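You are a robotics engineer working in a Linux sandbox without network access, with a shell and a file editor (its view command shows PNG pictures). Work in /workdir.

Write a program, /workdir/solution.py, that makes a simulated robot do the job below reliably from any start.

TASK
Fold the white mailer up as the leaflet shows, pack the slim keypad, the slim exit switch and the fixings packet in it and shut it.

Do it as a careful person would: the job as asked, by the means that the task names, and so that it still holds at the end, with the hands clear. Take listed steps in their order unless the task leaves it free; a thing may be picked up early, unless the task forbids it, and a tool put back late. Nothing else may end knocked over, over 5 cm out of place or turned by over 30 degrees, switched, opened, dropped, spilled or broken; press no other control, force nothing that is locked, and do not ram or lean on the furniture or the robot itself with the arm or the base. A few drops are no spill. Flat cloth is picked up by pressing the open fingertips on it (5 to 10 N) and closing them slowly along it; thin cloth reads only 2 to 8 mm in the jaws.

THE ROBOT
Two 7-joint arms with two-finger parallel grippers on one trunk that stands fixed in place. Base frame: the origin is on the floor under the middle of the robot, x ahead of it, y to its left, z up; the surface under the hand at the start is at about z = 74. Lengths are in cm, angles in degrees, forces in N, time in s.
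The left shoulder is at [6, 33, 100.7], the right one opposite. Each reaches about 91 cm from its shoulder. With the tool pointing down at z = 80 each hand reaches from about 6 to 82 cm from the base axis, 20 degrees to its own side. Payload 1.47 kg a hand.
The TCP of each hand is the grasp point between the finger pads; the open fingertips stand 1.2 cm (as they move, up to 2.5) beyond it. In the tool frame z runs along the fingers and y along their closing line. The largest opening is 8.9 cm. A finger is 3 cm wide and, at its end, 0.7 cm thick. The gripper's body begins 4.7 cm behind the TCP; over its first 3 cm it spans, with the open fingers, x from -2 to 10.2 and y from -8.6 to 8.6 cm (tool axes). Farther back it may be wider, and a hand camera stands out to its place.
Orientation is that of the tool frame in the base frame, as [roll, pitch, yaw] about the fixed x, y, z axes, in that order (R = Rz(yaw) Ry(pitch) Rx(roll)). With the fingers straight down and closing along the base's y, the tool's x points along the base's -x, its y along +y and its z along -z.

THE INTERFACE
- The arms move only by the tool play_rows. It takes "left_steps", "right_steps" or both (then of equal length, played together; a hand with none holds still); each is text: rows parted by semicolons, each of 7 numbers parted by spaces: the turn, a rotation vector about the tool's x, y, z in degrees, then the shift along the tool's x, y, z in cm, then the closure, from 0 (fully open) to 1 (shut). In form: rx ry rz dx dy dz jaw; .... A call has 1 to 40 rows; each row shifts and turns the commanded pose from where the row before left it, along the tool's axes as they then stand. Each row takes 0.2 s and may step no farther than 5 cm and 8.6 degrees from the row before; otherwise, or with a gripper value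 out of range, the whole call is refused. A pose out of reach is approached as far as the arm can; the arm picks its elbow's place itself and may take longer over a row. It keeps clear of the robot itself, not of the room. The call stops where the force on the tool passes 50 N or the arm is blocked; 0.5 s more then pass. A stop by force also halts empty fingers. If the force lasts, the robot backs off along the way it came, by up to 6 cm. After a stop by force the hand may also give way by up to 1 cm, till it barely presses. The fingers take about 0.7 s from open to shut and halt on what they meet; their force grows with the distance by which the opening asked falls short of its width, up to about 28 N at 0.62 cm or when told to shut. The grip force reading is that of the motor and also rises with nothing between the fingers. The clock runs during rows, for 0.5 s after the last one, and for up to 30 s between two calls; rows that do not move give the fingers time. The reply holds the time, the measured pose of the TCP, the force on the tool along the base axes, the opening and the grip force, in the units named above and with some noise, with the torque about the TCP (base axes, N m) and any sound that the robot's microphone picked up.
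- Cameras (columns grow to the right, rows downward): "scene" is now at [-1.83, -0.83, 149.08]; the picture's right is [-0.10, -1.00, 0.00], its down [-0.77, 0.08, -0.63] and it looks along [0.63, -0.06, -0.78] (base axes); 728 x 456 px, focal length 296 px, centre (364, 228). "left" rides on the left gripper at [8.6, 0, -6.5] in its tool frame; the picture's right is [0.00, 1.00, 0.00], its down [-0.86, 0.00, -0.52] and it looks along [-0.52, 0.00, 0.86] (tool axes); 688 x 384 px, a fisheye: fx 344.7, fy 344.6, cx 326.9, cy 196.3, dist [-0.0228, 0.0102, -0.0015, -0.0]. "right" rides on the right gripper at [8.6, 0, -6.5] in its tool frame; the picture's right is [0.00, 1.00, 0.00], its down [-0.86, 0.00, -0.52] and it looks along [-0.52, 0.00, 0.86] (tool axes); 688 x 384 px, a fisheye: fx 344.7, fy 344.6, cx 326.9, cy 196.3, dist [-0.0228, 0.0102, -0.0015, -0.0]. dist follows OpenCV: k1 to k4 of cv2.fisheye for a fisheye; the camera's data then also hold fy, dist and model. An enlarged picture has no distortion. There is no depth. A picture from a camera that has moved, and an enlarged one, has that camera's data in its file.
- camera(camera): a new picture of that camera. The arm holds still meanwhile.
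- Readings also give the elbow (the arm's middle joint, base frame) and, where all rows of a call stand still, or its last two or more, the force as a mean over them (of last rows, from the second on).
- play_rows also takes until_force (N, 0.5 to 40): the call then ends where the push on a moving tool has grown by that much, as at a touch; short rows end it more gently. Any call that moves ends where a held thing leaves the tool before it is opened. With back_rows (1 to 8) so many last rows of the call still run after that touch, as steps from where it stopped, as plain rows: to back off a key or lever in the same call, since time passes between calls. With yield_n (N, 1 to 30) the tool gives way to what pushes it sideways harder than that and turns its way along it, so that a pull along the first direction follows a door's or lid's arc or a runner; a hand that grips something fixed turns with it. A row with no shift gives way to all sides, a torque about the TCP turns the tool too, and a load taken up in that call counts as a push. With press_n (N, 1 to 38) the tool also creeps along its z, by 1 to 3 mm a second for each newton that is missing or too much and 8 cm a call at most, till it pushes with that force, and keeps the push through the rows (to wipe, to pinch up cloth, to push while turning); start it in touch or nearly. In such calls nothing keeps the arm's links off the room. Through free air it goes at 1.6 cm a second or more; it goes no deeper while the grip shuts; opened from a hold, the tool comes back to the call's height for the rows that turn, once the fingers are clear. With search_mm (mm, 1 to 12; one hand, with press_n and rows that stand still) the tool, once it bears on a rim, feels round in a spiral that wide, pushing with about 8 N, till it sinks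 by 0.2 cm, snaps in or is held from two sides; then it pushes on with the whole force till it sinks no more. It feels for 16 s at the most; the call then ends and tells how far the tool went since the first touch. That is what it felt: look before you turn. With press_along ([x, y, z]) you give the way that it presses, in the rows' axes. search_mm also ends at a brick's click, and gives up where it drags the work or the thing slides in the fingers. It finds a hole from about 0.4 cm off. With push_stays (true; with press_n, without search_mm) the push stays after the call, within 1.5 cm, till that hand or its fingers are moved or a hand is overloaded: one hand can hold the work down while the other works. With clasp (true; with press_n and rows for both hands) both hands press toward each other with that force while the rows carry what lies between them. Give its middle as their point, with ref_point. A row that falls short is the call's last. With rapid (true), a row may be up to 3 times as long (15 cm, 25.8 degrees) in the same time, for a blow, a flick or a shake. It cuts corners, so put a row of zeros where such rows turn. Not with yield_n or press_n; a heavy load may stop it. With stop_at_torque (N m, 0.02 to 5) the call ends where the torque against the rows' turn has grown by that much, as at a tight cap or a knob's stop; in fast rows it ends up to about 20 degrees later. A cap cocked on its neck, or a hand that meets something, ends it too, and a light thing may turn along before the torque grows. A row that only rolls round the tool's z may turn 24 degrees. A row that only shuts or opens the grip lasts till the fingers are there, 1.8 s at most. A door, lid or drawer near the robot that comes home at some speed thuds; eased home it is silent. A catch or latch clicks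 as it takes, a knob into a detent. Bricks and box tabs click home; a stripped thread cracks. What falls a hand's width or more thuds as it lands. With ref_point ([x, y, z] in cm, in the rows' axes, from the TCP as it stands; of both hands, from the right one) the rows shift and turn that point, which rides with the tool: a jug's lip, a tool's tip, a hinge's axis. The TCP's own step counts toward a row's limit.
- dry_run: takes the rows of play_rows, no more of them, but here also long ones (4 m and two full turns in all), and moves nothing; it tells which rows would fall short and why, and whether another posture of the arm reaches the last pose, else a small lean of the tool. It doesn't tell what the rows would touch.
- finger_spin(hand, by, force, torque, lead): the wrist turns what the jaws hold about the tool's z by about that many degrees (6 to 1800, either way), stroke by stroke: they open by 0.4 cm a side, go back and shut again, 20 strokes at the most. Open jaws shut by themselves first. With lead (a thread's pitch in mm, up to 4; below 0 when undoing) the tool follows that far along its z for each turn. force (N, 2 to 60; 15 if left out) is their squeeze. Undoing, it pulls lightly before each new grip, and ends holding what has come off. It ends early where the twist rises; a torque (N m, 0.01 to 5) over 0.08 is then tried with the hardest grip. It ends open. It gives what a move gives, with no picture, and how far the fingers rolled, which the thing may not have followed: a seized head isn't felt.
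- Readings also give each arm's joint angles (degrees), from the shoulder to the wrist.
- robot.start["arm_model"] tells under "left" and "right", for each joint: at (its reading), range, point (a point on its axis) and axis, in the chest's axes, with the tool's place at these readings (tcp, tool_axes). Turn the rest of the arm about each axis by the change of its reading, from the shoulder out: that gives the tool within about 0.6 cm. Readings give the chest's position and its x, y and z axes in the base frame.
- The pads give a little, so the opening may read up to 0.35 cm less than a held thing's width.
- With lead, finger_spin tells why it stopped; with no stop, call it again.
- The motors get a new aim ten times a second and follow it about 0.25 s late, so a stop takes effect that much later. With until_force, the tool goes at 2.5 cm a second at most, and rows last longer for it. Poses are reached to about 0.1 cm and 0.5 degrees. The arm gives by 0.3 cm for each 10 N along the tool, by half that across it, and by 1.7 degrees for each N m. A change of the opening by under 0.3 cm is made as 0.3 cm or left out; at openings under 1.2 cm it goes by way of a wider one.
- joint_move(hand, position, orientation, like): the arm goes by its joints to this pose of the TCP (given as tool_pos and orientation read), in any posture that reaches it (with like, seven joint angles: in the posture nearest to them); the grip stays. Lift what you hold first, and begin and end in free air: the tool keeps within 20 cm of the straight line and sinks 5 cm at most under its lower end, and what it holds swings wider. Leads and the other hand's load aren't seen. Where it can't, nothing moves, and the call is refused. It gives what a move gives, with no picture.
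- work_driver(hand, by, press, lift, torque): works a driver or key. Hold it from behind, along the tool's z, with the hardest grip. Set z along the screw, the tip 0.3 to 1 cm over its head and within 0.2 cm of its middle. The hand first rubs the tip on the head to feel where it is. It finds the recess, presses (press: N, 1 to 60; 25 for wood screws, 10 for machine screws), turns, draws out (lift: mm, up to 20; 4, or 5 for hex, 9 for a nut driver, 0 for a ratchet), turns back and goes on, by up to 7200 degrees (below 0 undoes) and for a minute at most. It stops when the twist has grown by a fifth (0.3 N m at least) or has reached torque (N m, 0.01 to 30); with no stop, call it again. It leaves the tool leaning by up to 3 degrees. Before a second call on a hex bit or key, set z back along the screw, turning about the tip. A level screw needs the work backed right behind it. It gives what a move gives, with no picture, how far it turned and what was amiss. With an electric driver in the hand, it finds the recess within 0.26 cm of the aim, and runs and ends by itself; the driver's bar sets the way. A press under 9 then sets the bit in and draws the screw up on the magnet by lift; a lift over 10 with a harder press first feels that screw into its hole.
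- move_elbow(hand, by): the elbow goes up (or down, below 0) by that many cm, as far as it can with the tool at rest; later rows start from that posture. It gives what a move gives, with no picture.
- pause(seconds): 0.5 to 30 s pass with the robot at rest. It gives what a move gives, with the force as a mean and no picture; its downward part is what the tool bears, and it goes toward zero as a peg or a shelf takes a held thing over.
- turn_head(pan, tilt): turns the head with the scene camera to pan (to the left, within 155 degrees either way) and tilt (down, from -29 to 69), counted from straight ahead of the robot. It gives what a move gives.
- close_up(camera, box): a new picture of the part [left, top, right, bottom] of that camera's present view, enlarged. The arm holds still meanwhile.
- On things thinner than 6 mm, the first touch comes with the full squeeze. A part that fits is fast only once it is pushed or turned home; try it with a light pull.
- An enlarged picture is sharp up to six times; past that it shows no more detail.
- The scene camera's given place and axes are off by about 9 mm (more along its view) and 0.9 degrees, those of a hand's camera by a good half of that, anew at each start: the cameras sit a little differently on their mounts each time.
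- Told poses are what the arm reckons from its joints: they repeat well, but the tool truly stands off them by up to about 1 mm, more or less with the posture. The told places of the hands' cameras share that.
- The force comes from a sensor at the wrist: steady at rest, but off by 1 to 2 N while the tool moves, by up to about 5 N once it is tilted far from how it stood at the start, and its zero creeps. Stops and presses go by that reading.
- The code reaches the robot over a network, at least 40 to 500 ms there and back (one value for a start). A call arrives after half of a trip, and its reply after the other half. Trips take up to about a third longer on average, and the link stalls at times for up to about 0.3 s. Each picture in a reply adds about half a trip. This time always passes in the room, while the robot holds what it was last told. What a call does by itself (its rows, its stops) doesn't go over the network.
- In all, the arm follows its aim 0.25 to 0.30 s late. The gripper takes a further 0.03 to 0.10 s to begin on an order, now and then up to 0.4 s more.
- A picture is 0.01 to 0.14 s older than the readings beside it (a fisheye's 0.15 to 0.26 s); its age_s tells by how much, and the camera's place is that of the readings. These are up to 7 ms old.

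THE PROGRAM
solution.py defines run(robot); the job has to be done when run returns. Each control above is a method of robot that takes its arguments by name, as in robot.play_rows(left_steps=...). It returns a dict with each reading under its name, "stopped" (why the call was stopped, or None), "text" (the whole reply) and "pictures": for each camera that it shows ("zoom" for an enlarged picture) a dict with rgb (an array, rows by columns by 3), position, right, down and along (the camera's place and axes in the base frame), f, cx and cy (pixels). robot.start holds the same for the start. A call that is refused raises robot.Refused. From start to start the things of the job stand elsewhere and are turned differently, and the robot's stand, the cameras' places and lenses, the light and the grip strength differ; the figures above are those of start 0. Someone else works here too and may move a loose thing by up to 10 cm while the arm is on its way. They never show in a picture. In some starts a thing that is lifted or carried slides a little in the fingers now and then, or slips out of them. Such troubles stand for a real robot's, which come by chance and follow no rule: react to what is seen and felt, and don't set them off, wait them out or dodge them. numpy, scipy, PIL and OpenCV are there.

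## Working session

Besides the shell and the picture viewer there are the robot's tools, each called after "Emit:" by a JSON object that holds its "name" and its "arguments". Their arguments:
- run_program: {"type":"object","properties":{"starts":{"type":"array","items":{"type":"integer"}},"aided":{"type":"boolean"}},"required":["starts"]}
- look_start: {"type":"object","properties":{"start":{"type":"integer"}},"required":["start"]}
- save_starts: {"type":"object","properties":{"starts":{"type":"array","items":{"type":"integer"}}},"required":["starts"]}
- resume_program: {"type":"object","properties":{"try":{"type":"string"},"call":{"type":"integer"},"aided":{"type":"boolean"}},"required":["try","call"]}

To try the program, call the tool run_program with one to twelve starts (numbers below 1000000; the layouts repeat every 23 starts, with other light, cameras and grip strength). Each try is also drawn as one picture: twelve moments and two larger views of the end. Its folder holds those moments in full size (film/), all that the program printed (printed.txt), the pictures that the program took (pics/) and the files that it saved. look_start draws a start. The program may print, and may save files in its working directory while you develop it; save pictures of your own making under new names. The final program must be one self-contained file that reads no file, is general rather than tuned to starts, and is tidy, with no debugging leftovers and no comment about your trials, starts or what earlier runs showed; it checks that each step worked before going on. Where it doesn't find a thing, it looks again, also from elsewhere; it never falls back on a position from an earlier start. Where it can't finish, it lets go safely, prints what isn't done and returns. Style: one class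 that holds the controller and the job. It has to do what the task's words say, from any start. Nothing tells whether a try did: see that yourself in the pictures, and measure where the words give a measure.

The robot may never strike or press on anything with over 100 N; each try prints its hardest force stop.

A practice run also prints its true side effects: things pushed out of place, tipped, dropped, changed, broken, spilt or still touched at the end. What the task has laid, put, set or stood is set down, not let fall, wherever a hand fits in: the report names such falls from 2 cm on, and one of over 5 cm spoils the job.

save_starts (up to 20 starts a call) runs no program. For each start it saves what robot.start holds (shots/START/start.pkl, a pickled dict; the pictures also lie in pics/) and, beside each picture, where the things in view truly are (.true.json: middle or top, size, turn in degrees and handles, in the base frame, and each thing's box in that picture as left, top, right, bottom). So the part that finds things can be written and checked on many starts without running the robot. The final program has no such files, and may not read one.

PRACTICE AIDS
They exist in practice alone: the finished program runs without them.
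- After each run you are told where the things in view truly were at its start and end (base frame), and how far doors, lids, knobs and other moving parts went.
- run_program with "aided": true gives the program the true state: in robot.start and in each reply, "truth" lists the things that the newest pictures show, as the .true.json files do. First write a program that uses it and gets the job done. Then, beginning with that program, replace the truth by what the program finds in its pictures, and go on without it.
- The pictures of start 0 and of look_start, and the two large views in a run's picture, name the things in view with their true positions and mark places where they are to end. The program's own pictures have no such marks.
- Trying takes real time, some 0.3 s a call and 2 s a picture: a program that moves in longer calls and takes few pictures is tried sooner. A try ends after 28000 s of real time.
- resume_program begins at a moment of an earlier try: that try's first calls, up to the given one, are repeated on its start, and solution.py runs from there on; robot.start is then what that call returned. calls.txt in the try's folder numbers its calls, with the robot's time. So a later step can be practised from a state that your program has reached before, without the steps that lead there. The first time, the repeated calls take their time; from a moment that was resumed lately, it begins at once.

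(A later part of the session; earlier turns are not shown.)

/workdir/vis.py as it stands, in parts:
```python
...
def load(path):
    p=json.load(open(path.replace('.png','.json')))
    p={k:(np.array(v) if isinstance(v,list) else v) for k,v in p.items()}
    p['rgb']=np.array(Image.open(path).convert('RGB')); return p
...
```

Emit:
{"name": "run_program", "arguments": {"starts": [0], "aided": true}}

```text
start 0: the program ran to its end; ended at 96 s after 50 calls; force stops 0; side effects: none; picture: runs/012_start0/film.png
truly, at the start (base frame, cm): white mailer middle [54.0, -1.3, 74.1], turned -93.0 degrees; slim keypad middle [58.5, 37.0, 74.8], turned 156.0 degrees; white mailer inside top [54.4, -1.4, 74.3], turned -93.0 degrees; slim exit switch middle [47.3, -33.1, 74.8], turned -26.0 degrees; fixings packet middle [67.3, -23.6, 74.8], turned -59.0 degrees; white mailer right inner wall middle [52.8, -21.4, 74.1], turned to 0.0 degrees (shut 90.0, open 0.0); white mailer right wall top middle [53.0, -18.1, 74.1], turned to 0.0 degrees (shut 90.0, open 0.0); white mailer right outer wall middle [53.2, -14.7, 74.1], turned to 0.0 degrees (shut 90.0, open 0.0); white mailer right front ear middle [44.2, -13.5, 74.1], turned to -0.0 degrees (shut 90.0, open 0.0); white mailer right back ear middle [62.3, -14.6, 74.1], turned to 0.0 degrees (shut 90.0, open 0.0); white mailer front wall middle [44.8, -0.8, 74.1], turned to 0.0 degrees (shut 90.0, open 0.0); white mailer right lid wing middle [71.6, -13.9, 74.1], turned to 0.0 degrees (shut 90.0, open 0.0); white mailer left front ear middle [45.7, 11.9, 74.1], turned to -0.0 degrees (shut 90.0, open 0.0); white mailer back wall middle [63.2, -1.9, 74.1], turned to -0.0 degrees (shut 90.0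, open 0.0); white mailer left outer wall middle [54.8, 12.0, 74.1], turned to 0.0 degrees (shut 90.0, open 0.0); white mailer left wall top middle [55.0, 15.4, 74.1], turned to 0.0 degrees (shut 90.0, open 0.0)
truly, at the end (base frame, cm): white mailer middle [57.4, 0.0, 74.2], turned -94.0 degrees; slim keypad middle [58.5, 37.0, 74.8], turned 156.0 degrees; white mailer inside top [57.8, -0.1, 74.3], turned -94.0 degrees; slim exit switch middle [47.3, -33.1, 74.8], turned -26.0 degrees; fixings packet middle [67.3, -23.6, 74.8], turned -59.0 degrees; white mailer right front ear middle [47.5, -12.1, 74.2], turned to 0.0 degrees (shut 90.0, open 0.0); white mailer right wall top middle [56.3, -16.8, 74.2], turned to -0.0 degrees (shut 90.0, open 0.0); white mailer right outer wall middle [56.5, -13.4, 74.2], turned to 0.0 degrees (shut 90.0, open 0.0); white mailer front wall middle [48.3, 0.6, 74.2], turned to 0.1 degrees (shut 90.0, open 0.0); white mailer right inner wall middle [56.0, -20.1, 74.2], turned to -0.0 degrees (shut 90.0, open 0.0); white mailer right back ear middle [65.6, -13.4, 74.2], turned to 0.0 degrees (shut 90.0, open 0.0); white mailer left front ear middle [49.3, 13.3, 74.2], turned to 0.0 degrees (shut 90.0, open 0.0); white mailer back wall middle [66.6, -0.7, 74.2], turned to -0.0 degrees (shut 90.0, open 0.0); white mailer left inner wall middle [58.9, 20.0, 74.2], turned to -0.0 degrees (shut 90.0, open 0.0); white mailer left outer wall middle [58.4, 13.3, 74.2], turned to 0.0 degrees (shut 90.0, open 0.0); white mailer left wall top middle [58.6, 16.7, 74.2], turned to -0.0 degrees (shut 90.0, open 0.0)
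truly, parts that move: white mailer right inner wall turns from 90 (shut) to 0 (open) degrees: 0 at the start, 0 to 0 on the way, -0 at the end; white mailer right wall top turns from 90 (shut) to 0 (open) degrees: 0 at the start, 0 to 0 on the way, -0 at the end; white mailer right outer wall turns from 90 (shut) to 0 (open) degrees: 0 at the start, 0 to 0.1 on the way, 0 at the end; white mailer right front ear turns from 90 (shut) to 0 (open) degrees: -0 at the start, -0 to -0 on the way, 0 at the end; white mailer right back ear turns from 90 (shut) to 0 (open) degrees: 0 at the start, 0 to 0 on the way, 0 at the end; white mailer front wall turns from 90 (shut) to 0 (open) degrees: 0 at the start, 0 to 0.1 on the way, 0.1 at the end; white mailer right lid wing turns from 90 (shut) to 0 (open) degrees: 0 at the start, 0 to 0 on the way, 0 at the end; white mailer left front ear turns from 90 (shut) to 0 (open) degrees: -0 at the start, -0 to -0 on the way, 0 at the end
like right 38.3 [  -6.   24.   40.  106.  -19.   57. -135.]
t=5.7  r tip=[ 4.94  0.   12.02] F=[0.2 0.3 0. ] w=0.0[  -6   24   40  106  -18   57 -135]
[ 0  0 -1] 0 6 0.3 F [ 0.6 -2.9  6. ] tip [-0.01  2.85  0.  ] card [ 2.6 -0.1  0.   0. ] None
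[ 0  0 -1] 0 6 0.3 F [0.6 2.  4.6] tip [ 0.07 -2.64  0.02] card [-2.5  0.2  0.1  0. ] None
   rot [-0.2  0.  -0.1 -1. ] None [-0.02, 0.04, 0.17]
   rot [0.2 0.  0.  1. ] None
[ 0  0 -1] 0 15 0.3 F [-1.  -3.9 12.7] tip [-0.2   2.96 -0.08] card [2.9 0.1 0.  0. ] None
[ 0  0 -1] 0 15 0.3 F [ 0.7  5.4 13.8] tip [ 0.24 -2.23 -0.08] card [-2.2  0.   0.  -1. ] None
   rot [0. 0. 0. 0.] None [0.0, 0.07, 0.26]
   rot [ 0.  -0.1  0.   0. ] None
[ 0  0 -1] 0 15 1.2 F [ 0.1 -4.1  9.5] tip [-0.21  2.84 -0.07] card [2.7 0.1 0.  0. ] None
[ 0  0 -1] 0 15 1.2 F [ 1.6  3.8 19.4] tip [ 0.15 -2.15 -0.07] card [-2.1  0.   0.   0. ] None
   rot [0. 0. 0. 0.] None [-0.04, 0.08, 0.28]
   rot [0. 0. 0. 0.] None
[ 0.    0.42 -0.91] 0 12 0.6 F [-0.3 -5.6  9.6] tip [-0.21  2.84 -0.03] card [2.6 0.1 0.  0. ] None
[ 0.    0.42 -0.91] 0 12 0.6 F [ 0.2  3.8 11.8] tip [ 0.16 -2.18 -0.03] card [-2.1  0.1  0.   0. ] None
[-0.42  0.   -0.91] 1 12 0.6 F [ 1.4 -4.1  9.7] tip [-0.23  2.84  0.04] card [2.5 0.2 0.  1. ] None
[-0.42  0.   -0.91] 1 12 0.6 F [ 2.2  4.4 12.6] tip [ 0.23 -2.15  0.01] card [-1.8  0.   0.  -1. ] None
[ 0  0 -1] 1 12 0.6 F [ 1.1 -4.5 11.4] tip [-0.29  2.78  0.  ] card [2.2 0.2 0.  0. ] None
[ 0  0 -1] 1 12 0.6 F [ 1.6  5.9 12.9] tip [ 0.27 -2.14  0.02] card [-1.7  0.   0.   0. ] None
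t=92.3  r tip=[ 10.94 -14.26  -0.  ] F=[-6.2 -1.3 10.7] w=0.0
t=94.3  r tip=[ 12.27 -14.21  -0.  ] F=[-7.5 -2.5 13.9] w=0.0
t=96.1  r tip=[ 14.06 -14.27   0.02] F=[-4.6 -0.6  9.7] w=0.0
```

```bash
cd /workdir; ls; cat lib.py; cat kin.py; cat vis.py; cat sheet.py; cat solution.py
```

```text
__pycache__
kin.py
lib.py
pics
runs
sheet.py
shots
solution.py
start0
summ.py
vis.py
import numpy as np, os, sys, json
from scipy.spatial.transform import Rotation as Rot
D=np.diag([-1.,1,-1])
def Rx(a): return Rot.from_euler('x',a,degrees=True).as_matrix()
def Ry(a): return Rot.from_euler('y',a,degrees=True).as_matrix()
def Rz(a): return Rot.from_euler('z',a,degrees=True).as_matrix()
def V(*a): return np.array(a,float)
class Dev:
    def __init__(s,robot):
        s.robot=robot; s.r=robot.start; s.jaw={}; s.truth={}
        for h in ('left','right'):
            s.jaw[h]=float(np.clip(1-s.r[h+'_width']/8.88,0,1))
            if s.jaw[h]>0.95: s.jaw[h]=1
        s.take(s.r)
    def take(s,r):
        if 'left_tool_pos' in r: s.r=r
        for t in r.get('truth') or []: s.truth[t['name'].replace('white mailer ','')]=t
        return r
    def pose(s,h):
        return np.array(s.r[h+'_tool_pos'],float), Rot.from_euler('xyz',s.r[h+'_orientation'],degrees=True).as_matrix()
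    def interp(s,h,wps,step,astep):
        pass
    def go(s,left=None,right=None,step=3.0,astep=7.0,quiet=False,**kw):
        """each: list of waypoints (p,R,jaw); None entries keep"""
        W={h:(w if isinstance(w,list) else [w]) for h,w in (('left',left),('right',right)) if w is not None}
        n=max(len(w) for w in W.values())
        cur={h:(*s.pose(h),s.jaw[h]) for h in W}; rows={h:[] for h in W}
        for i in range(n):
            tg={};m=1
            for h,w in W.items():
                t=w[i] if i<len(w) else (None,None,None)
                t=tuple(t)+(None,)*(3-len(t))
                tg[h]=tuple(c if x is None else x for x,c in zip(t,cur[h]))
                m=max(m,np.linalg.norm(tg[h][0]-cur[h][0])/step,np.degrees(Rot.from_matrix(cur[h][1].T@tg[h][1]).magnitude())/astep)
            m=int(np.ceil(m-1e-6))
            for h in W:
                p0,R0,j0=cur[h];p1,R1,j1=tg[h]
                rv=Rot.from_matrix(R0.T@R1).as_rotvec()/m;R=R0
                for k in range(m):
                    d=R.T@(p1-p0)/m
                    rows[h].append(' '.join('%.4f'%v for v in [*np.degrees(rv),*d,j1]))
                    R=R@Rot.from_rotvec(rv).as_matrix()
                cur[h]=tg[h]; s.jaw[h]=j1
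        N=len(next(iter(rows.values())))
        for a in range(0,N,40):
            r=s.take(s.robot.play_rows(**{h+'_steps':';'.join(rows[h][a:a+40]) for h in W},**kw))
            if r['stopped']: break
        if not quiet: s.show(list(W))
        return r
    def show(s,hs=('left','right')):
        r=s.r
        print('t=%.1f'%r['time_s'],'STOP '+str(r['stopped']) if r['stopped'] else '',*['\n   %s p=%s o=%s F=%s w=%s g=%s q=%s'%(h,r[h+'_tool_pos'],r[h+'_orientation'],r[h+'_contact_force'],r[h+'_width'],r[h+'_grasp_force'],r[h+'_joint angles']) for h in hs])
        known=('time_s','left_','right_','chest','head','left joints','right joints','truth')
        for l in r['text'].split('\n'):
            if not l.startswith(known): print('   TEXT',l[:300])
    def cam(s,c,box=None):
        r=s.robot.camera(camera=c) if box is None else s.robot.close_up(camera=c,box=box)
        s.take(r); return r['pictures'][c if box is None else 'zoom']

from kin import Arm
def unit(v): v=np.array(v,float); return v/np.linalg.norm(v)
def frame(z,x):
    z=unit(z);x=np.array(x,float);x=unit(x-z*(x@z));return np.c_[x,np.cross(z,x),z]
def tipz(jaw):
    w=8.88*(1-jaw); return 1.2+np.sqrt(5.5**2-(w/2-0.9)**2)-4.204
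def sd(a): return np.sin(np.radians(a))
def cd(a): return np.cos(np.radians(a))
class Box(Dev):
    q=False
    def __init__(s,robot):
        super().__init__(robot)
        import kin
        s.A=kin.arms(); s.sync()
    def sync(s):
        m=s.truth['white mailer']
        s.M=Rz(m['yaw']); s.o=V(m['centre'][0],m['centre'][1],74.0)
    def P(s,u,v,z): return s.o+s.M@V(u,v,z)
    def T(s,p,z,x,jaw=1,off=(0,0,0)):
        """waypoint: finger-tip point (plus off in tool axes) at p (mailer frame)"""
        R=s.M@frame(z,x)
        return (s.P(*p)-R@(V(0,0,tipz(jaw))+off),R,jaw)
    def tip(s,h):
        p,R=s.pose(h); return s.M.T@(p+R@V(0,0,tipz(1-s.r[h+'_width']/8.88))-s.o)
    def F(s,h): return s.M.T@V(*s.r[h+'_contact_force'])
    def best(s,h,wps,n=30):
        A=s.A[h];rng=np.random.default_rng(0);out=[]
        for k in range(n):
            q0=V(rng.uniform(-60,60),rng.uniform(10,50),rng.uniform(-20,70),100,rng.uniform(-90,90),60,rng.uniform(-170,170))
            q,e=A.ik(wps[0][0],wps[0][1],q0,40,center=0.5)
            if e>0.1 or q[1]<5: continue
            qq=q;mg=1e9
            for w in wps:
                qq,e=A.ik(w[0],w[1],qq)
                mg=min(mg,(qq-A.rng[:,0]).min(),(A.rng[:,1]-qq).min()) if e<0.1 else -99
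            el=A.fk(q)[2][3]
            out.append((min(mg,40)-0.5*max(0,112-el[2])-max(0,30-abs(el[1]))-0.02*np.abs(q-V(*s.r[h+'_joint angles'])).max(),q))
        return max(out,key=lambda t:t[0])
    def jm(s,h,wps,like=None):
        if not isinstance(wps,list): wps=[wps]
        if like is None: sc,like=s.best(h,wps); print('like',h,round(sc,1),np.round(like))
        p,R=wps[0][:2]
        r=s.take(s.robot.joint_move(hand=h,position=[float(x) for x in p],orientation=[float(x) for x in Rot.from_matrix(R).as_euler('xyz',degrees=True)],like=[float(x) for x in like]))
        s.q=True;s.show([h]);s.q=False
    def show(s,hs=('left','right')):
        r=s.r
        print('t=%.1f'%r['time_s'],('TOUCH' if 'as much as was asked' in r['stopped'] else 'STOP '+str(r['stopped'])[:100]) if r['stopped'] else '',*['%s tip=%s F=%s w=%s%s'%(h[0],np.round(s.tip(h),2),np.round(s.F(h),1),r[h+'_width'],np.round(r[h+'_joint angles']).astype(int) if s.q else '') for h in hs])
        known=('stops so','stopped','time_s','left_','right_','chest','head','left joints','right joints','truth')
        for l in r['text'].split('\n'):
            if not l.startswith(known): print('   TEXT',l[:300])
    def ang(s,tag=''):
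        t={t['name'].replace('white mailer ',''):t for t in s.r.get('truth',[])}
        m=s.truth['white mailer']
        print('  ANG',tag,m['centre'],m['yaw'],m['tilt'],' '.join('%s=%g'%(''.join(w[0] for w in n.split()).upper(),x['now']) for n,x in sorted(t.items()) if 'now' in x))
    def snap(s,tag='',c=(0,2,3),w=150):
        from vis import project
        if not hasattr(s,'sc'): s.sc=s.cam('scene')
        q=project(s.sc,s.P(*c))
        r=s.robot.close_up(camera='scene',box=[int(q[0]-w/2),int(q[1]-w*.31),int(q[0]+w/2),int(q[1]+w*.31)])
        s.take(r)
        if 'truth' in r: s.r=dict(s.r,truth=r['truth'])
        s.ang(tag)
    def mv(s,h,w,**kw): return s.go(**{h:w},**kw)
    def rel(s,h,d,**kw):
        p,R=s.pose(h); return s.mv(h,(p+s.M@V(*d),R,None),**kw)
    def toolvec(s,h,d): return [float(x) for x in s.pose(h)[1].T@s.M@unit(d)]
    def hold(s,h,f=10):
        s.rel(h,(0,0,-3),step=0.3,until_force=3)
        s.mv(h,[(None,None,None)]*3,press_n=f,press_along=s.toolvec(h,(0,0,-1)),push_stays=True)
import numpy as np, pickle
from scipy.spatial.transform import Rotation as Rot
def rod(a,t):
    K=np.array([[0,-a[2],a[1]],[a[2],0,-a[0]],[-a[1],a[0],0]])
    return np.eye(3)+np.sin(t)*K+(1-np.cos(t))*K@K
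class Arm:
    def __init__(s,m,chest=(0,0,100.7)):
        s.at=np.array(m['at']);s.rng=np.array(m['range']);s.pt=np.array(m['point'])+chest
        s.ax=np.array(m['axis']);s.ax/=np.linalg.norm(s.ax,axis=1)[:,None]
        s.tcp=np.array(m['tcp'])+chest;s.R0=Rot.from_matrix(np.array(m['tool_axes']).T).as_matrix()
    def fk(s,q):
        R=np.eye(3);t=np.zeros(3);pts=[];axs=[]
        for i in range(7):
            pts.append(R@s.pt[i]+t);axs.append(R@s.ax[i])
            Q=rod(s.ax[i],np.radians(q[i]-s.at[i]))
            t=R@(s.pt[i]-Q@s.pt[i])+t;R=R@Q
        return R@s.tcp+t,R@s.R0,np.array(pts),np.array(axs)
    def ik(s,p,R,q,it=60,center=0.0):
        q=np.array(q,float);mid=s.rng.mean(1);half=(s.rng[:,1]-s.rng[:,0])/2
        for k in range(it):
            t,Rt,pts,axs=s.fk(q)
            e=np.r_[p-t,20*Rot.from_matrix(R@Rt.T).as_rotvec()]
            J=np.vstack([np.cross(axs,t-pts).T,20*axs.T])
            Jp=J.T@np.linalg.inv(J@J.T+0.5*np.eye(6))
            dq=np.degrees(Jp@e)
            if center and k<it-10:
                g=-center*((q-mid)/half)**5*10
                dq+=g-Jp@(J@g)
            m=np.abs(dq).max()
            if m>15:dq*=15/m
            q=np.clip(q+dq,s.rng[:,0]+1,s.rng[:,1]-1)
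            if not center and np.linalg.norm(e)<0.01:break
        t,Rt,_,_=s.fk(q)
        return q,np.linalg.norm(np.r_[p-t,20*Rot.from_matrix(R@Rt.T).as_rotvec()])
def arms():
    d=pickle.load(open('/workdir/shots/0/start.pkl','rb'))
    return {h:Arm(d['arm_model'][h]) for h in ('left','right')}
if __name__=='__main__':
    A=arms();np.set_printoptions(precision=2,suppress=True)
    for h in A:
        t,R,p,a=A[h].fk(np.zeros(7));print(h,t,'\n',R,'\n',np.c_[p,a])
    print(A['right'].fk([168.3, -56.2, -125.8, 62.4, -25.2, 105.7, -143.4])[::2])
import numpy as np, json, cv2
from PIL import Image
def load(path):
    p=json.load(open(path.replace('.png','.json')))
    p={k:(np.array(v) if isinstance(v,list) else v) for k,v in p.items()}
    p['rgb']=np.array(Image.open(path).convert('RGB')); return p
def project(pic,P):
    d=np.asarray(P,float)-pic['position']
    x,y,z=d@pic['right'],d@pic['down'],d@pic['along']
    if pic.get('model')=='fisheye':
        r=np.hypot(x,y)+1e-9; t=np.arctan2(r,z); k=pic['dist']
        td=t*(1+k[0]*t**2+k[1]*t**4+k[2]*t**6+k[3]*t**8)
        return np.stack([pic['cx']+pic['f']*td*x/r,pic['cy']+pic['fy']*td*y/r],-1)
    z=np.maximum(z,1e-3)
    return np.stack([pic['cx']+pic['f']*x/z,pic['cy']+pic.get('fy',pic['f'])*y/z],-1)
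def rectify(pic,c,yaw,z,xr,yr,res):
    u=np.arange(xr[0],xr[1],res);v=np.arange(yr[1],yr[0],-res)
    U,Vv=np.meshgrid(u,v);a=np.radians(yaw)
    P=np.stack([c[0]+U*np.cos(a)-Vv*np.sin(a),c[1]+U*np.sin(a)+Vv*np.cos(a),np.full(U.shape,z)],-1)
    q=project(pic,P).astype(np.float32)
    return cv2.remap(pic['rgb'],q[...,0],q[...,1],cv2.INTER_CUBIC)
def grid(im,xr,yr,res,st=2):
    im=im.copy()
    for x in range(int(np.ceil(xr[0]/st))*st,int(xr[1])+1,st):
        c=int(round((x-xr[0])/res)); o=im.copy(); cv2.line(o,(c,0),(c,im.shape[0]),(0,0,255),1); im=cv2.addWeighted(o,.3,im,.7,0); cv2.putText(im,str(x),(c+2,12),0,0.4,(255,255,0),1)
    for y in range(int(np.ceil(yr[0]/st))*st,int(yr[1])+1,st):
        c=int(round((yr[1]-y)/res)); o=im.copy(); cv2.line(o,(0,c),(im.shape[1],c),(0,0,255),1); im=cv2.addWeighted(o,.3,im,.7,0); cv2.putText(im,str(y),(2,c-2),0,0.4,(255,255,0),1)
    return im
import sys,glob
from PIL import Image, ImageDraw
def sheet(files,out,cols=2,scale=1.0):
    ims=[Image.open(f).convert('RGB') for f in files]
    ims=[im.resize((int(im.width*scale),int(im.height*scale)),Image.LANCZOS) for im in ims]
    w=max(i.width for i in ims);h=max(i.height for i in ims)
    rows=(len(ims)+cols-1)//cols
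    W=Image.new('RGB',(w*cols,h*rows))
    for i,im in enumerate(ims):
        ImageDraw.Draw(im).text((4,4),'/'.join(files[i].split('/')[-3::2]),fill=(255,255,0))
        W.paste(im,((i%cols)*w,(i//cols)*h))
    W.save(out)
if __name__=='__main__':
    run=sys.argv[1]
    d=sorted(glob.glob(f'/workdir/runs/{run}*'))[-1] if run!='last' else sorted(glob.glob('/workdir/runs/*'),key=lambda p:int(p.split('/')[-1].split('_')[0]))[-1]
    fs=[f for f in sorted(glob.glob(d+'/pics/*.png')) if not f.split('/')[-1].startswith('000')]
    sl=sys.argv[2] if len(sys.argv)>2 else ':'
    fs=eval(f'fs[{sl}]')
    print([f.split('/')[-1] for f in fs])
    sheet(fs,'/workdir/pics/s.png',int(sys.argv[3]) if len(sys.argv)>3 else 2,float(sys.argv[4]) if len(sys.argv)>4 else 1.0)
import sys; sys.path.insert(0,'/workdir')
from lib import *
np.set_printoptions(suppress=True)
def run(robot):
    d=Box(robot); d.M=Rz(-93.4)
    d.go(left=(V(42,35,98),D,1),right=(V(42,-25,98),D,1),quiet=True)
    dn=(0,0,-1)
    d.jm('right',[d.T((5,0,12),dn,(0,-1,0)),d.T((0,0,0),dn,(0,-1,0))])
    def c(): return V(*d.truth['white mailer']['centre'],d.truth['white mailer']['yaw'])
    for z,jaw,f,st in [(dn,0,6,0.3),(dn,0,15,0.3),(dn,0,15,1.2),((0,sd(25),-cd(25)),0,12,0.6),((-sd(25),0,-cd(25)),1,12,0.6),(dn,1,12,0.6)]:
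        d.mv('right',[d.T((0,0,2),z,(0,-1,0),jaw)]*3,quiet=True)
        d.rel('right',(0,0,-3),step=0.3,until_force=3,quiet=True)
        down=d.toolvec('right',(0,0,-1))
        d.mv('right',[(None,)]*3,press_n=f,press_along=down,quiet=True)
        for dv in ((0,3,0),(0,-3,0)):
            c0=c();t0=d.tip('right')
            d.rel('right',dv,step=st,press_n=f,press_along=down,quiet=True)
            print(np.round(z,2),jaw,f,st,'F',np.round(d.F('right'),1),'tip',np.round(d.tip('right')-t0,2),'card',np.round(c()-c0,1),d.r['stopped'])
        if z==dn and jaw==0:
            c0=c();p,R=d.pose('right')
            d.mv('right',(p,Rz(-20)@R),astep=2,press_n=f,press_along=down,quiet=True);print('   rot',np.round(c()-c0,1),d.r['stopped'],d.r['right_moment'])
            c0=c()
            d.mv('right',(p,R),astep=5,press_n=f,press_along=down,quiet=True);print('   rot',np.round(c()-c0,1),d.r['stopped'])
        d.rel('right',(0,0,2),quiet=True)
    d.mv('right',d.T((10,-14.5,2),dn,(0,-1,0),1),quiet=True)
    d.rel('right',(0,0,-3),step=0.3,until_force=3,quiet=True)
    d.mv('right',[(None,)]*3,press_n=12,press_along=down,quiet=True)
    for k in range(3): d.rel('right',(1.5,0,0),step=0.3,press_n=12,press_along=down)
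```

View /workdir/start0/pics/000_scene.png

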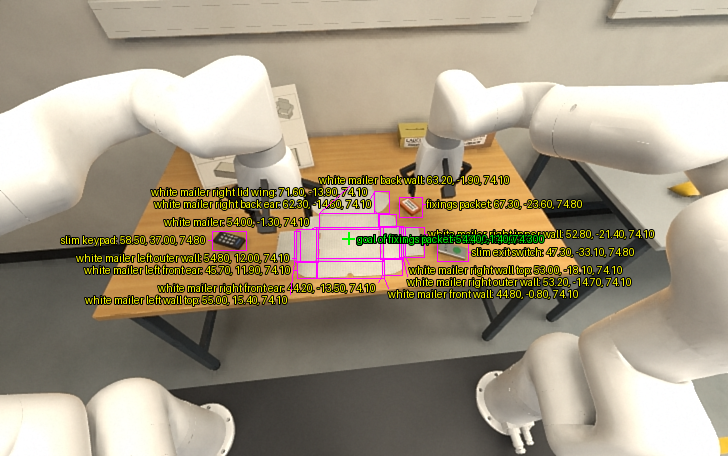

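```bash
cd /workdir; ls pics runs; cat summ.py; python3 summ.py | head -60; cat shots/0/pics/000_scene.true.json | python3 -c "
import json,sys
d=json.load(sys.stdin)
for t in (d if isinstance(d,list) else d.get('things',d)): print(t)
" | cut -c1-420; nproc; free -g
```

```text
pics:
s.png
s1.png
sheet0.png

runs:
003_start0
004_start0
005_start0
006_start0
007_start0
008_start0
009_start0
010_start0
011_start0
012_start0
import json,pickle,glob
for s in range(23):
    T={}
    for c in ['scene','left','right']:
        for t in json.load(open(f'shots/{s}/pics/000_{c}.true.json'))['things']:
            T[t['name']]=t
    d=pickle.load(open(f'shots/{s}/start.pkl','rb'))
    print(s, 'L',d['left_tool_pos'],'R',d['right_tool_pos'],d['head pan, tilt'],d['chest position'])
    for n,t in T.items():
        if 'size' in t: print('    ',n,t.get('centre',t.get('top')),t['size'],t['yaw'])
    if s==0: print(list(T))
0 L [37.43, 11.58, 107.53] R [50.22, -22.72, 98.8] [-5.7, 51.1] [0.0, 0.0, 100.68]
     white mailer [54.0, -1.3, 74.1] [20.6, 12.3, 0.3] -93.0
     slim keypad [58.5, 37.0, 74.8] [4.4, 9.6, 1.7] 156.0
     white mailer inside [54.4, -1.4, 74.3] [16.2, 9.6] -93.0
     slim exit switch [47.3, -33.1, 74.8] [4.2, 8.6, 1.6] -26.0
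     fixings packet [67.3, -23.6, 74.8] [4.6, 7.0, 1.6] -59.0
['white mailer', 'slim keypad', 'white mailer inside', 'slim exit switch', 'fixings packet', 'white mailer right inner wall', 'white mailer right wall top', 'white mailer right outer wall', 'white mailer right front ear', 'white mailer right back ear', 'white mailer front wall', 'white mailer right lid wing', 'white mailer left front ear', 'white mailer back wall', 'white mailer left outer wall', 'white mailer left wall top']
1 L [45.09, 10.48, 99.78] R [54.8, -34.76, 100.8] [2.1, 52.2] [0.02, -0.0, 100.7]
     white mailer [56.2, 0.9, 74.1] [20.6, 12.3, 0.3] 73.0
     slim keypad [65.9, 33.1, 74.8] [4.4, 9.6, 1.7] 62.0
     white mailer inside [55.8, 1.1, 74.3] [16.2, 9.6] 73.0
     slim exit switch [47.2, -31.7, 74.8] [4.2, 8.6, 1.6] 60.0
     fixings packet [57.9, -36.9, 74.8] [4.6, 7.0, 1.6] -20.0
2 L [40.14, 23.09, 103.58] R [44.76, -11.85, 104.06] [2.4, 47.3] [-0.0, -0.01, 100.7]
     white mailer [69.4, 21.3, 74.1] [20.6, 12.3, 0.3] 83.0
     slim keypad [61.7, 49.1, 74.8] [4.4, 9.6, 1.7] 101.0
     white mailer inside [69.0, 21.4, 74.3] [16.2, 9.6] 83.0
     slim exit switch [79.6, -13.9, 74.8] [4.2, 8.6, 1.6] 72.0
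     fixings packet [53.3, -27.4, 74.8] [4.6, 7.0, 1.6] -59.0
3 L [43.65, 15.39, 100.58] R [60.23, -25.1, 98.01] [4.5, 53.4] [-0.0, 0.01, 100.7]
     white mailer [50.3, 5.3, 74.1] [20.6, 12.3, 0.3] -122.0
     slim keypad [56.1, 40.3, 74.8] [4.4, 9.6, 1.7] 53.0
     white mailer inside [50.6, 5.1, 74.3] [16.2, 9.6] -122.0
     slim exit switch [51.1, -28.6, 74.8] [4.2, 8.6, 1.6] -105.0
     fixings packet [65.3, -25.5, 74.8] [4.6, 7.0, 1.6] 5.0
4 L [44.06, 14.22, 102.69] R [39.92, -23.45, 108.3] [-4.0, 51.6] [-0.0, -0.01, 100.7]
     white mailer [52.4, -5.8, 74.1] [20.6, 12.3, 0.3] -53.0
     slim keypad [65.2, 32.7, 74.8] [4.4, 9.6, 1.7] -139.0
     white mailer inside [52.7, -5.6, 74.3] [16.2, 9.6] -53.0
     slim exit switch [53.7, -42.8, 74.8] [4.2, 8.6, 1.6] 80.0
     fixings packet [68.8, -33.7, 74.8] [4.6, 7.0, 1.6] -17.0
5 L [53.56, 19.08, 97.3] R [40.47, -22.48, 105.06] [-1.5, 50.5] [-0.0, 0.0, 100.71]
     white mailer [50.2, 2.5, 74.1] [20.6, 12.3, 0.3] -69.0
     slim keypad [52.2, 30.3, 74.8] [4.4, 9.6, 1.7] 30.0
     white mailer inside [50.5, 2.6, 74.3] [16.2, 9.6] -69.0
     slim exit switch [80.6, -24.2, 74.8] [4.2, 8.6, 1.6] 37.0
     fixings packet [65.4, -24.8, 74.8] [4.6, 7.0, 1.6] -4.0
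6 L [44.29, 13.42, 101.87] R [40.16, -22.87, 103.66] [-7.5, 49.8] [0.02, 0.01, 100.71]
     white mailer [50.9, -9.3, 74.1] [20.6, 12.3, 0.3] -79.0
     slim keypad [55.9, 27.7, 74.8] [4.4, 9.6, 1.7] -167.0
     white mailer inside [51.3, -9.2, 74.3] [16.2, 9.6] -79.0
     slim exit switch [50.7, -37.0, 74.8] [4.2, 8.6, 1.6] 119.0
     fixings packet [77.4, -32.4, 74.8] [4.6, 7.0, 1.6] -166.0
7 L [39.43, 24.21, 108.17] R [44.15, -13.93, 105.58] [8.9, 52.3] [-0.02, -0.0, 100.69]
     white mailer [49.7, 6.0, 74.1] [20.6, 12.3, 0.3] -99.0
     slim keypad [55.3, 40.3, 74.8] [4.4, 9.6, 1.7] 38.0
     white mailer inside [50.1, 5.9, 74.3] [16.2, 9.6] -99.0
     slim exit switch [56.6, -19.0, 74.8] [4.2, 8.6, 1.6] -27.0
     fixings packet [71.9, -17.5, 74.8] [4.6, 7.0, 1.6] -33.0
8 L [42.34, 18.73, 107.12] R [41.25, -20.98, 102.64] [7.5, 49.4] [0.01, -0.0, 100.7]
     white mailer [58.8, -4.0, 74.1] [20.6, 12.3, 0.3] -85.0
     slim keypad [57.7, 45.0, 74.8] [4.4, 9.6, 1.7] 20.0
     white mailer inside [59.2, -4.0, 74.3] [16.2, 9.6] -85.0
     slim exit switch [73.6, -20.8, 74.8] [4.2, 8.6, 1.6] 169.0
     fixings packet [72.9, -31.4, 74.8] [4.6, 7.0, 1.6] 156.0
9 L [42.64, 17.86, 99.89] R [43.76, -15.12, 103.98] [11.2, 50.6] [-0.01, 0.02, 100.69]
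     white mailer [61.6, 8.0, 74.1] [20.6, 12.3, 0.3] 36.0
     slim keypad [57.2, 53.3, 74.8] [4.4, 9.6, 1.7] 21.0
     white mailer inside [61.4, 8.4, 74.3] [16.2, 9.6] 36.0
     slim exit switch [56.5, -31.0, 74.8] [4.2, 8.6, 1.6] -2.0
{'name': 'white mailer', 'centre': [54.0, -1.3, 74.1], 'size': [20.6, 12.3, 0.3], 'yaw': -93.0, 'tilt': 0, 'foot_top_z': [74.0, 74.3], 'box': [316, 227, 383, 261]}
{'name': 'slim keypad', 'centre': [58.5, 37.0, 74.8], 'size': [4.4, 9.6, 1.7], 'yaw': 156.0, 'tilt': 0, 'foot_top_z': [74.0, 75.7], 'box': [212, 231, 246, 250]}
{'name': 'white mailer inside', 'top': [54.4, -1.4, 74.3], 'size': [16.2, 9.6], 'yaw': -93.0}
{'name': 'slim exit switch', 'centre': [47.3, -33.1, 74.8], 'size': [4.2, 8.6, 1.6], 'yaw': -26.0, 'tilt': 0, 'foot_top_z': [74.0, 75.5], 'box': [437, 241, 468, 261]}
{'name': 'fixings packet', 'centre': [67.3, -23.6, 74.8], 'size': [4.6, 7.0, 1.6], 'yaw': -59.0, 'tilt': 0, 'foot_top_z': [74.0, 75.6], 'box': [399, 197, 422, 217]}
{'name': 'white mailer right inner wall', 'centre': [52.8, -21.4, 74.1], 'handles': [[52.6, -23.6, 74.1]], 'moves': 'turns', 'axis': [-1.0, 0.06, 0.0], 'pivot': [53.0, -18.4, 74.1], 'now': 0.0, 'shut_open': [90.0, 0.0], 'box': [401, 227, 424, 257]}
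{'name': 'white mailer right wall top', 'centre': [53.0, -18.1, 74.1], 'moves': 'turns', 'axis': [-1.0, 0.06, 0.0], 'pivot': [53.0, -17.8, 74.1], 'now': 0.0, 'shut_open': [90.0, 0.0], 'box': [399, 227, 405, 257]}
{'name': 'white mailer right outer wall', 'centre': [53.2, -14.7, 74.1], 'moves': 'turns', 'axis': [-1.0, 0.06, 0.0], 'pivot': [53.4, -11.7, 74.1], 'now': 0.0, 'shut_open': [90.0, 0.0], 'box': [380, 226, 403, 259]}
{'name': 'white mailer right front ear', 'centre': [44.2, -13.5, 74.1], 'handles': [[44.4, -15.8, 74.1]], 'moves': 'turns', 'axis': [-1.0, 0.06, 0.0], 'pivot': [44.1, -10.8, 74.1], 'now': -0.0, 'shut_open': [90.0, 0.0], 'box': [382, 258, 402, 275]}
{'name': 'white mailer right back ear', 'centre': [62.3, -14.6, 74.1], 'handles': [[61.7, -16.8, 74.1]], 'moves': 'turns', 'axis': [-1.0, 0.06, 0.0], 'pivot': [62.6, -11.9, 74.1], 'now': 0.0, 'shut_open': [90.0, 0.0], 'box': [378, 214, 396, 227]}
{'name': 'white mailer front wall', 'centre': [44.8, -0.8, 74.1], 'moves': 'turns', 'axis': [0.06, 1.0, 0.0], 'pivot': [47.8, -1.0, 74.1], 'now': 0.0, 'shut_open': [90.0, 0.0], 'box': [316, 258, 384, 278]}
{'name': 'white mailer right lid wing', 'centre': [71.6, -13.9, 74.1], 'handles': [[72.8, -16.1, 74.1]], 'moves': 'turns', 'axis': [-1.0, 0.06, 0.0], 'pivot': [71.5, -11.6, 74.1], 'now': 0.0, 'shut_open': [90.0, 0.0], 'box': [374, 191, 389, 213]}
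{'name': 'white mailer left front ear', 'centre': [45.7, 11.9, 74.1], 'handles': [[46.2, 14.1, 74.1]], 'moves': 'turns', 'axis': [1.0, -0.06, 0.0], 'pivot': [45.3, 9.2, 74.1], 'now': -0.0, 'shut_open': [90.0, 0.0], 'box': [297, 261, 317, 278]}
{'name': 'white mailer back wall', 'centre': [63.2, -1.9, 74.1], 'moves': 'turns', 'axis': [-0.06, -1.0, 0.0], 'pivot': [60.1, -1.7, 74.1], 'now': -0.0, 'shut_open': [90.0, 0.0], 'box': [319, 213, 379, 229]}
{'name': 'white mailer left outer wall', 'centre': [54.8, 12.0, 74.1], 'moves': 'turns', 'axis': [1.0, -0.06, 0.0], 'pivot': [54.6, 9.0, 74.1], 'now': 0.0, 'shut_open': [90.0, 0.0], 'box': [296, 229, 318, 262]}
{'name': 'white mailer left wall top', 'centre': [55.0, 15.4, 74.1], 'moves': 'turns', 'axis': [1.0, -0.06, 0.0], 'pivot': [54.9, 15.1, 74.1], 'now': 0.0, 'shut_open': [90.0, 0.0], 'box': [294, 231, 300, 261]}
2
               total        used        free      shared  buff/cache   available
Mem:               3           0           3           0           0           3
Swap:              0           0           0Exception ignored on flushing sys.stdout:
BrokenPipeError: [Errno 32] Broken pipe
```

```bash
cd /workdir; ls runs/003_start0 runs/003_start0/pics runs/004_start0/pics; python3 - <<'E'
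import json
for s in range(23):
    T={}
    for c in ['scene','left','right']:
        for t in json.load(open(f'shots/{s}/pics/000_{c}.true.json'))['things']: T[t['name']]=t
    print(s,*['%s(%.0f,%.0f,%d)'%(k,*T[n]['centre'][:2],T[n]['yaw']) for k,n in (('M','white mailer'),('K','slim keypad'),('S','slim exit switch'),('P','fixings packet')) if n in T])
E
```

```text
runs/003_start0:
calls.txt
film
film.png
pics
printed.txt
solution.py

runs/003_start0/pics:
000_left.json
000_left.png
000_right.json
000_right.png
000_scene.json
000_scene.png
002_scene.json
002_scene.png
003_zoom.json
003_zoom.png
004_zoom.json
004_zoom.png

runs/004_start0/pics:
000_left.json
000_left.png
000_right.json
000_right.png
000_scene.json
000_scene.png
002_zoom.json
002_zoom.png
003_zoom.json
003_zoom.png
004_zoom.json
004_zoom.png
007_right.json
007_right.png
008_zoom.json
008_zoom.png
010_right.json
010_right.png
011_zoom.json
011_zoom.png
013_right.json
013_right.png
014_zoom.json
014_zoom.png
017_right.json
017_right.png
018_zoom.json
018_zoom.png
022_left.json
022_left.png
023_zoom.json
023_zoom.png
0 M(54,-1,-93) K(58,37,156) S(47,-33,-26) P(67,-24,-59)
1 M(56,1,73) K(66,33,62) S(47,-32,60) P(58,-37,-20)
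2 M(69,21,83) K(62,49,101) S(80,-14,72) P(53,-27,-59)
3 M(50,5,-122) K(56,40,53) S(51,-29,-105) P(65,-26,5)
4 M(52,-6,-53) K(65,33,-139) S(54,-43,80) P(69,-34,-17)
5 M(50,2,-69) K(52,30,30) S(81,-24,37) P(65,-25,-4)
6 M(51,-9,-79) K(56,28,-167) S(51,-37,119) P(77,-32,-166)
7 M(50,6,-99) K(55,40,38) S(57,-19,-27) P(72,-18,-33)
8 M(59,-4,-85) K(58,45,20) S(74,-21,169) P(73,-31,156)
9 M(62,8,36) K(57,53,21) S(56,-31,-2) P(59,-15,-76)
10 M(56,2,-88) K(68,25,137) S(45,-36,122) P(76,-26,82)
11 M(49,3,-101) K(65,29,49) S(63,-28,-65) P(67,-19,-84)
12 M(56,1,40) K(57,48,-88) S(44,-22,161) P(53,-29,163)
13 M(56,4,-113) K(67,39,9) S(53,-28,-33) P(76,-24,97)
14 M(55,-3,-114) K(55,27,-140) S(45,-38,-140) P(87,-22,126)
15 M(57,-1,-119) K(69,36,148) S(68,-32,52) P(54,-37,67)
16 M(60,7,152) K(54,33,67) S(68,-34,-136) P(53,-31,-163)
17 M(47,4,-79) K(58,43,155) S(51,-24,-44) P(80,-8,61)
18 M(60,9,-131) K(58,37,10) S(59,-20,3) P(71,-25,-177)
19 M(59,22,-175) K(72,46,103) S(65,-23,-98) P(51,-36,1)
20 M(50,1,-92) K(54,35,-97) S(60,-38,-170) P(70,-21,12)
21 M(56,-3,-114) K(72,41,179) S(70,-30,-72) P(50,-35,-61)
22 M(60,10,-70) K(64,37,-139) S(62,-34,-69) P(59,-24,173)
```

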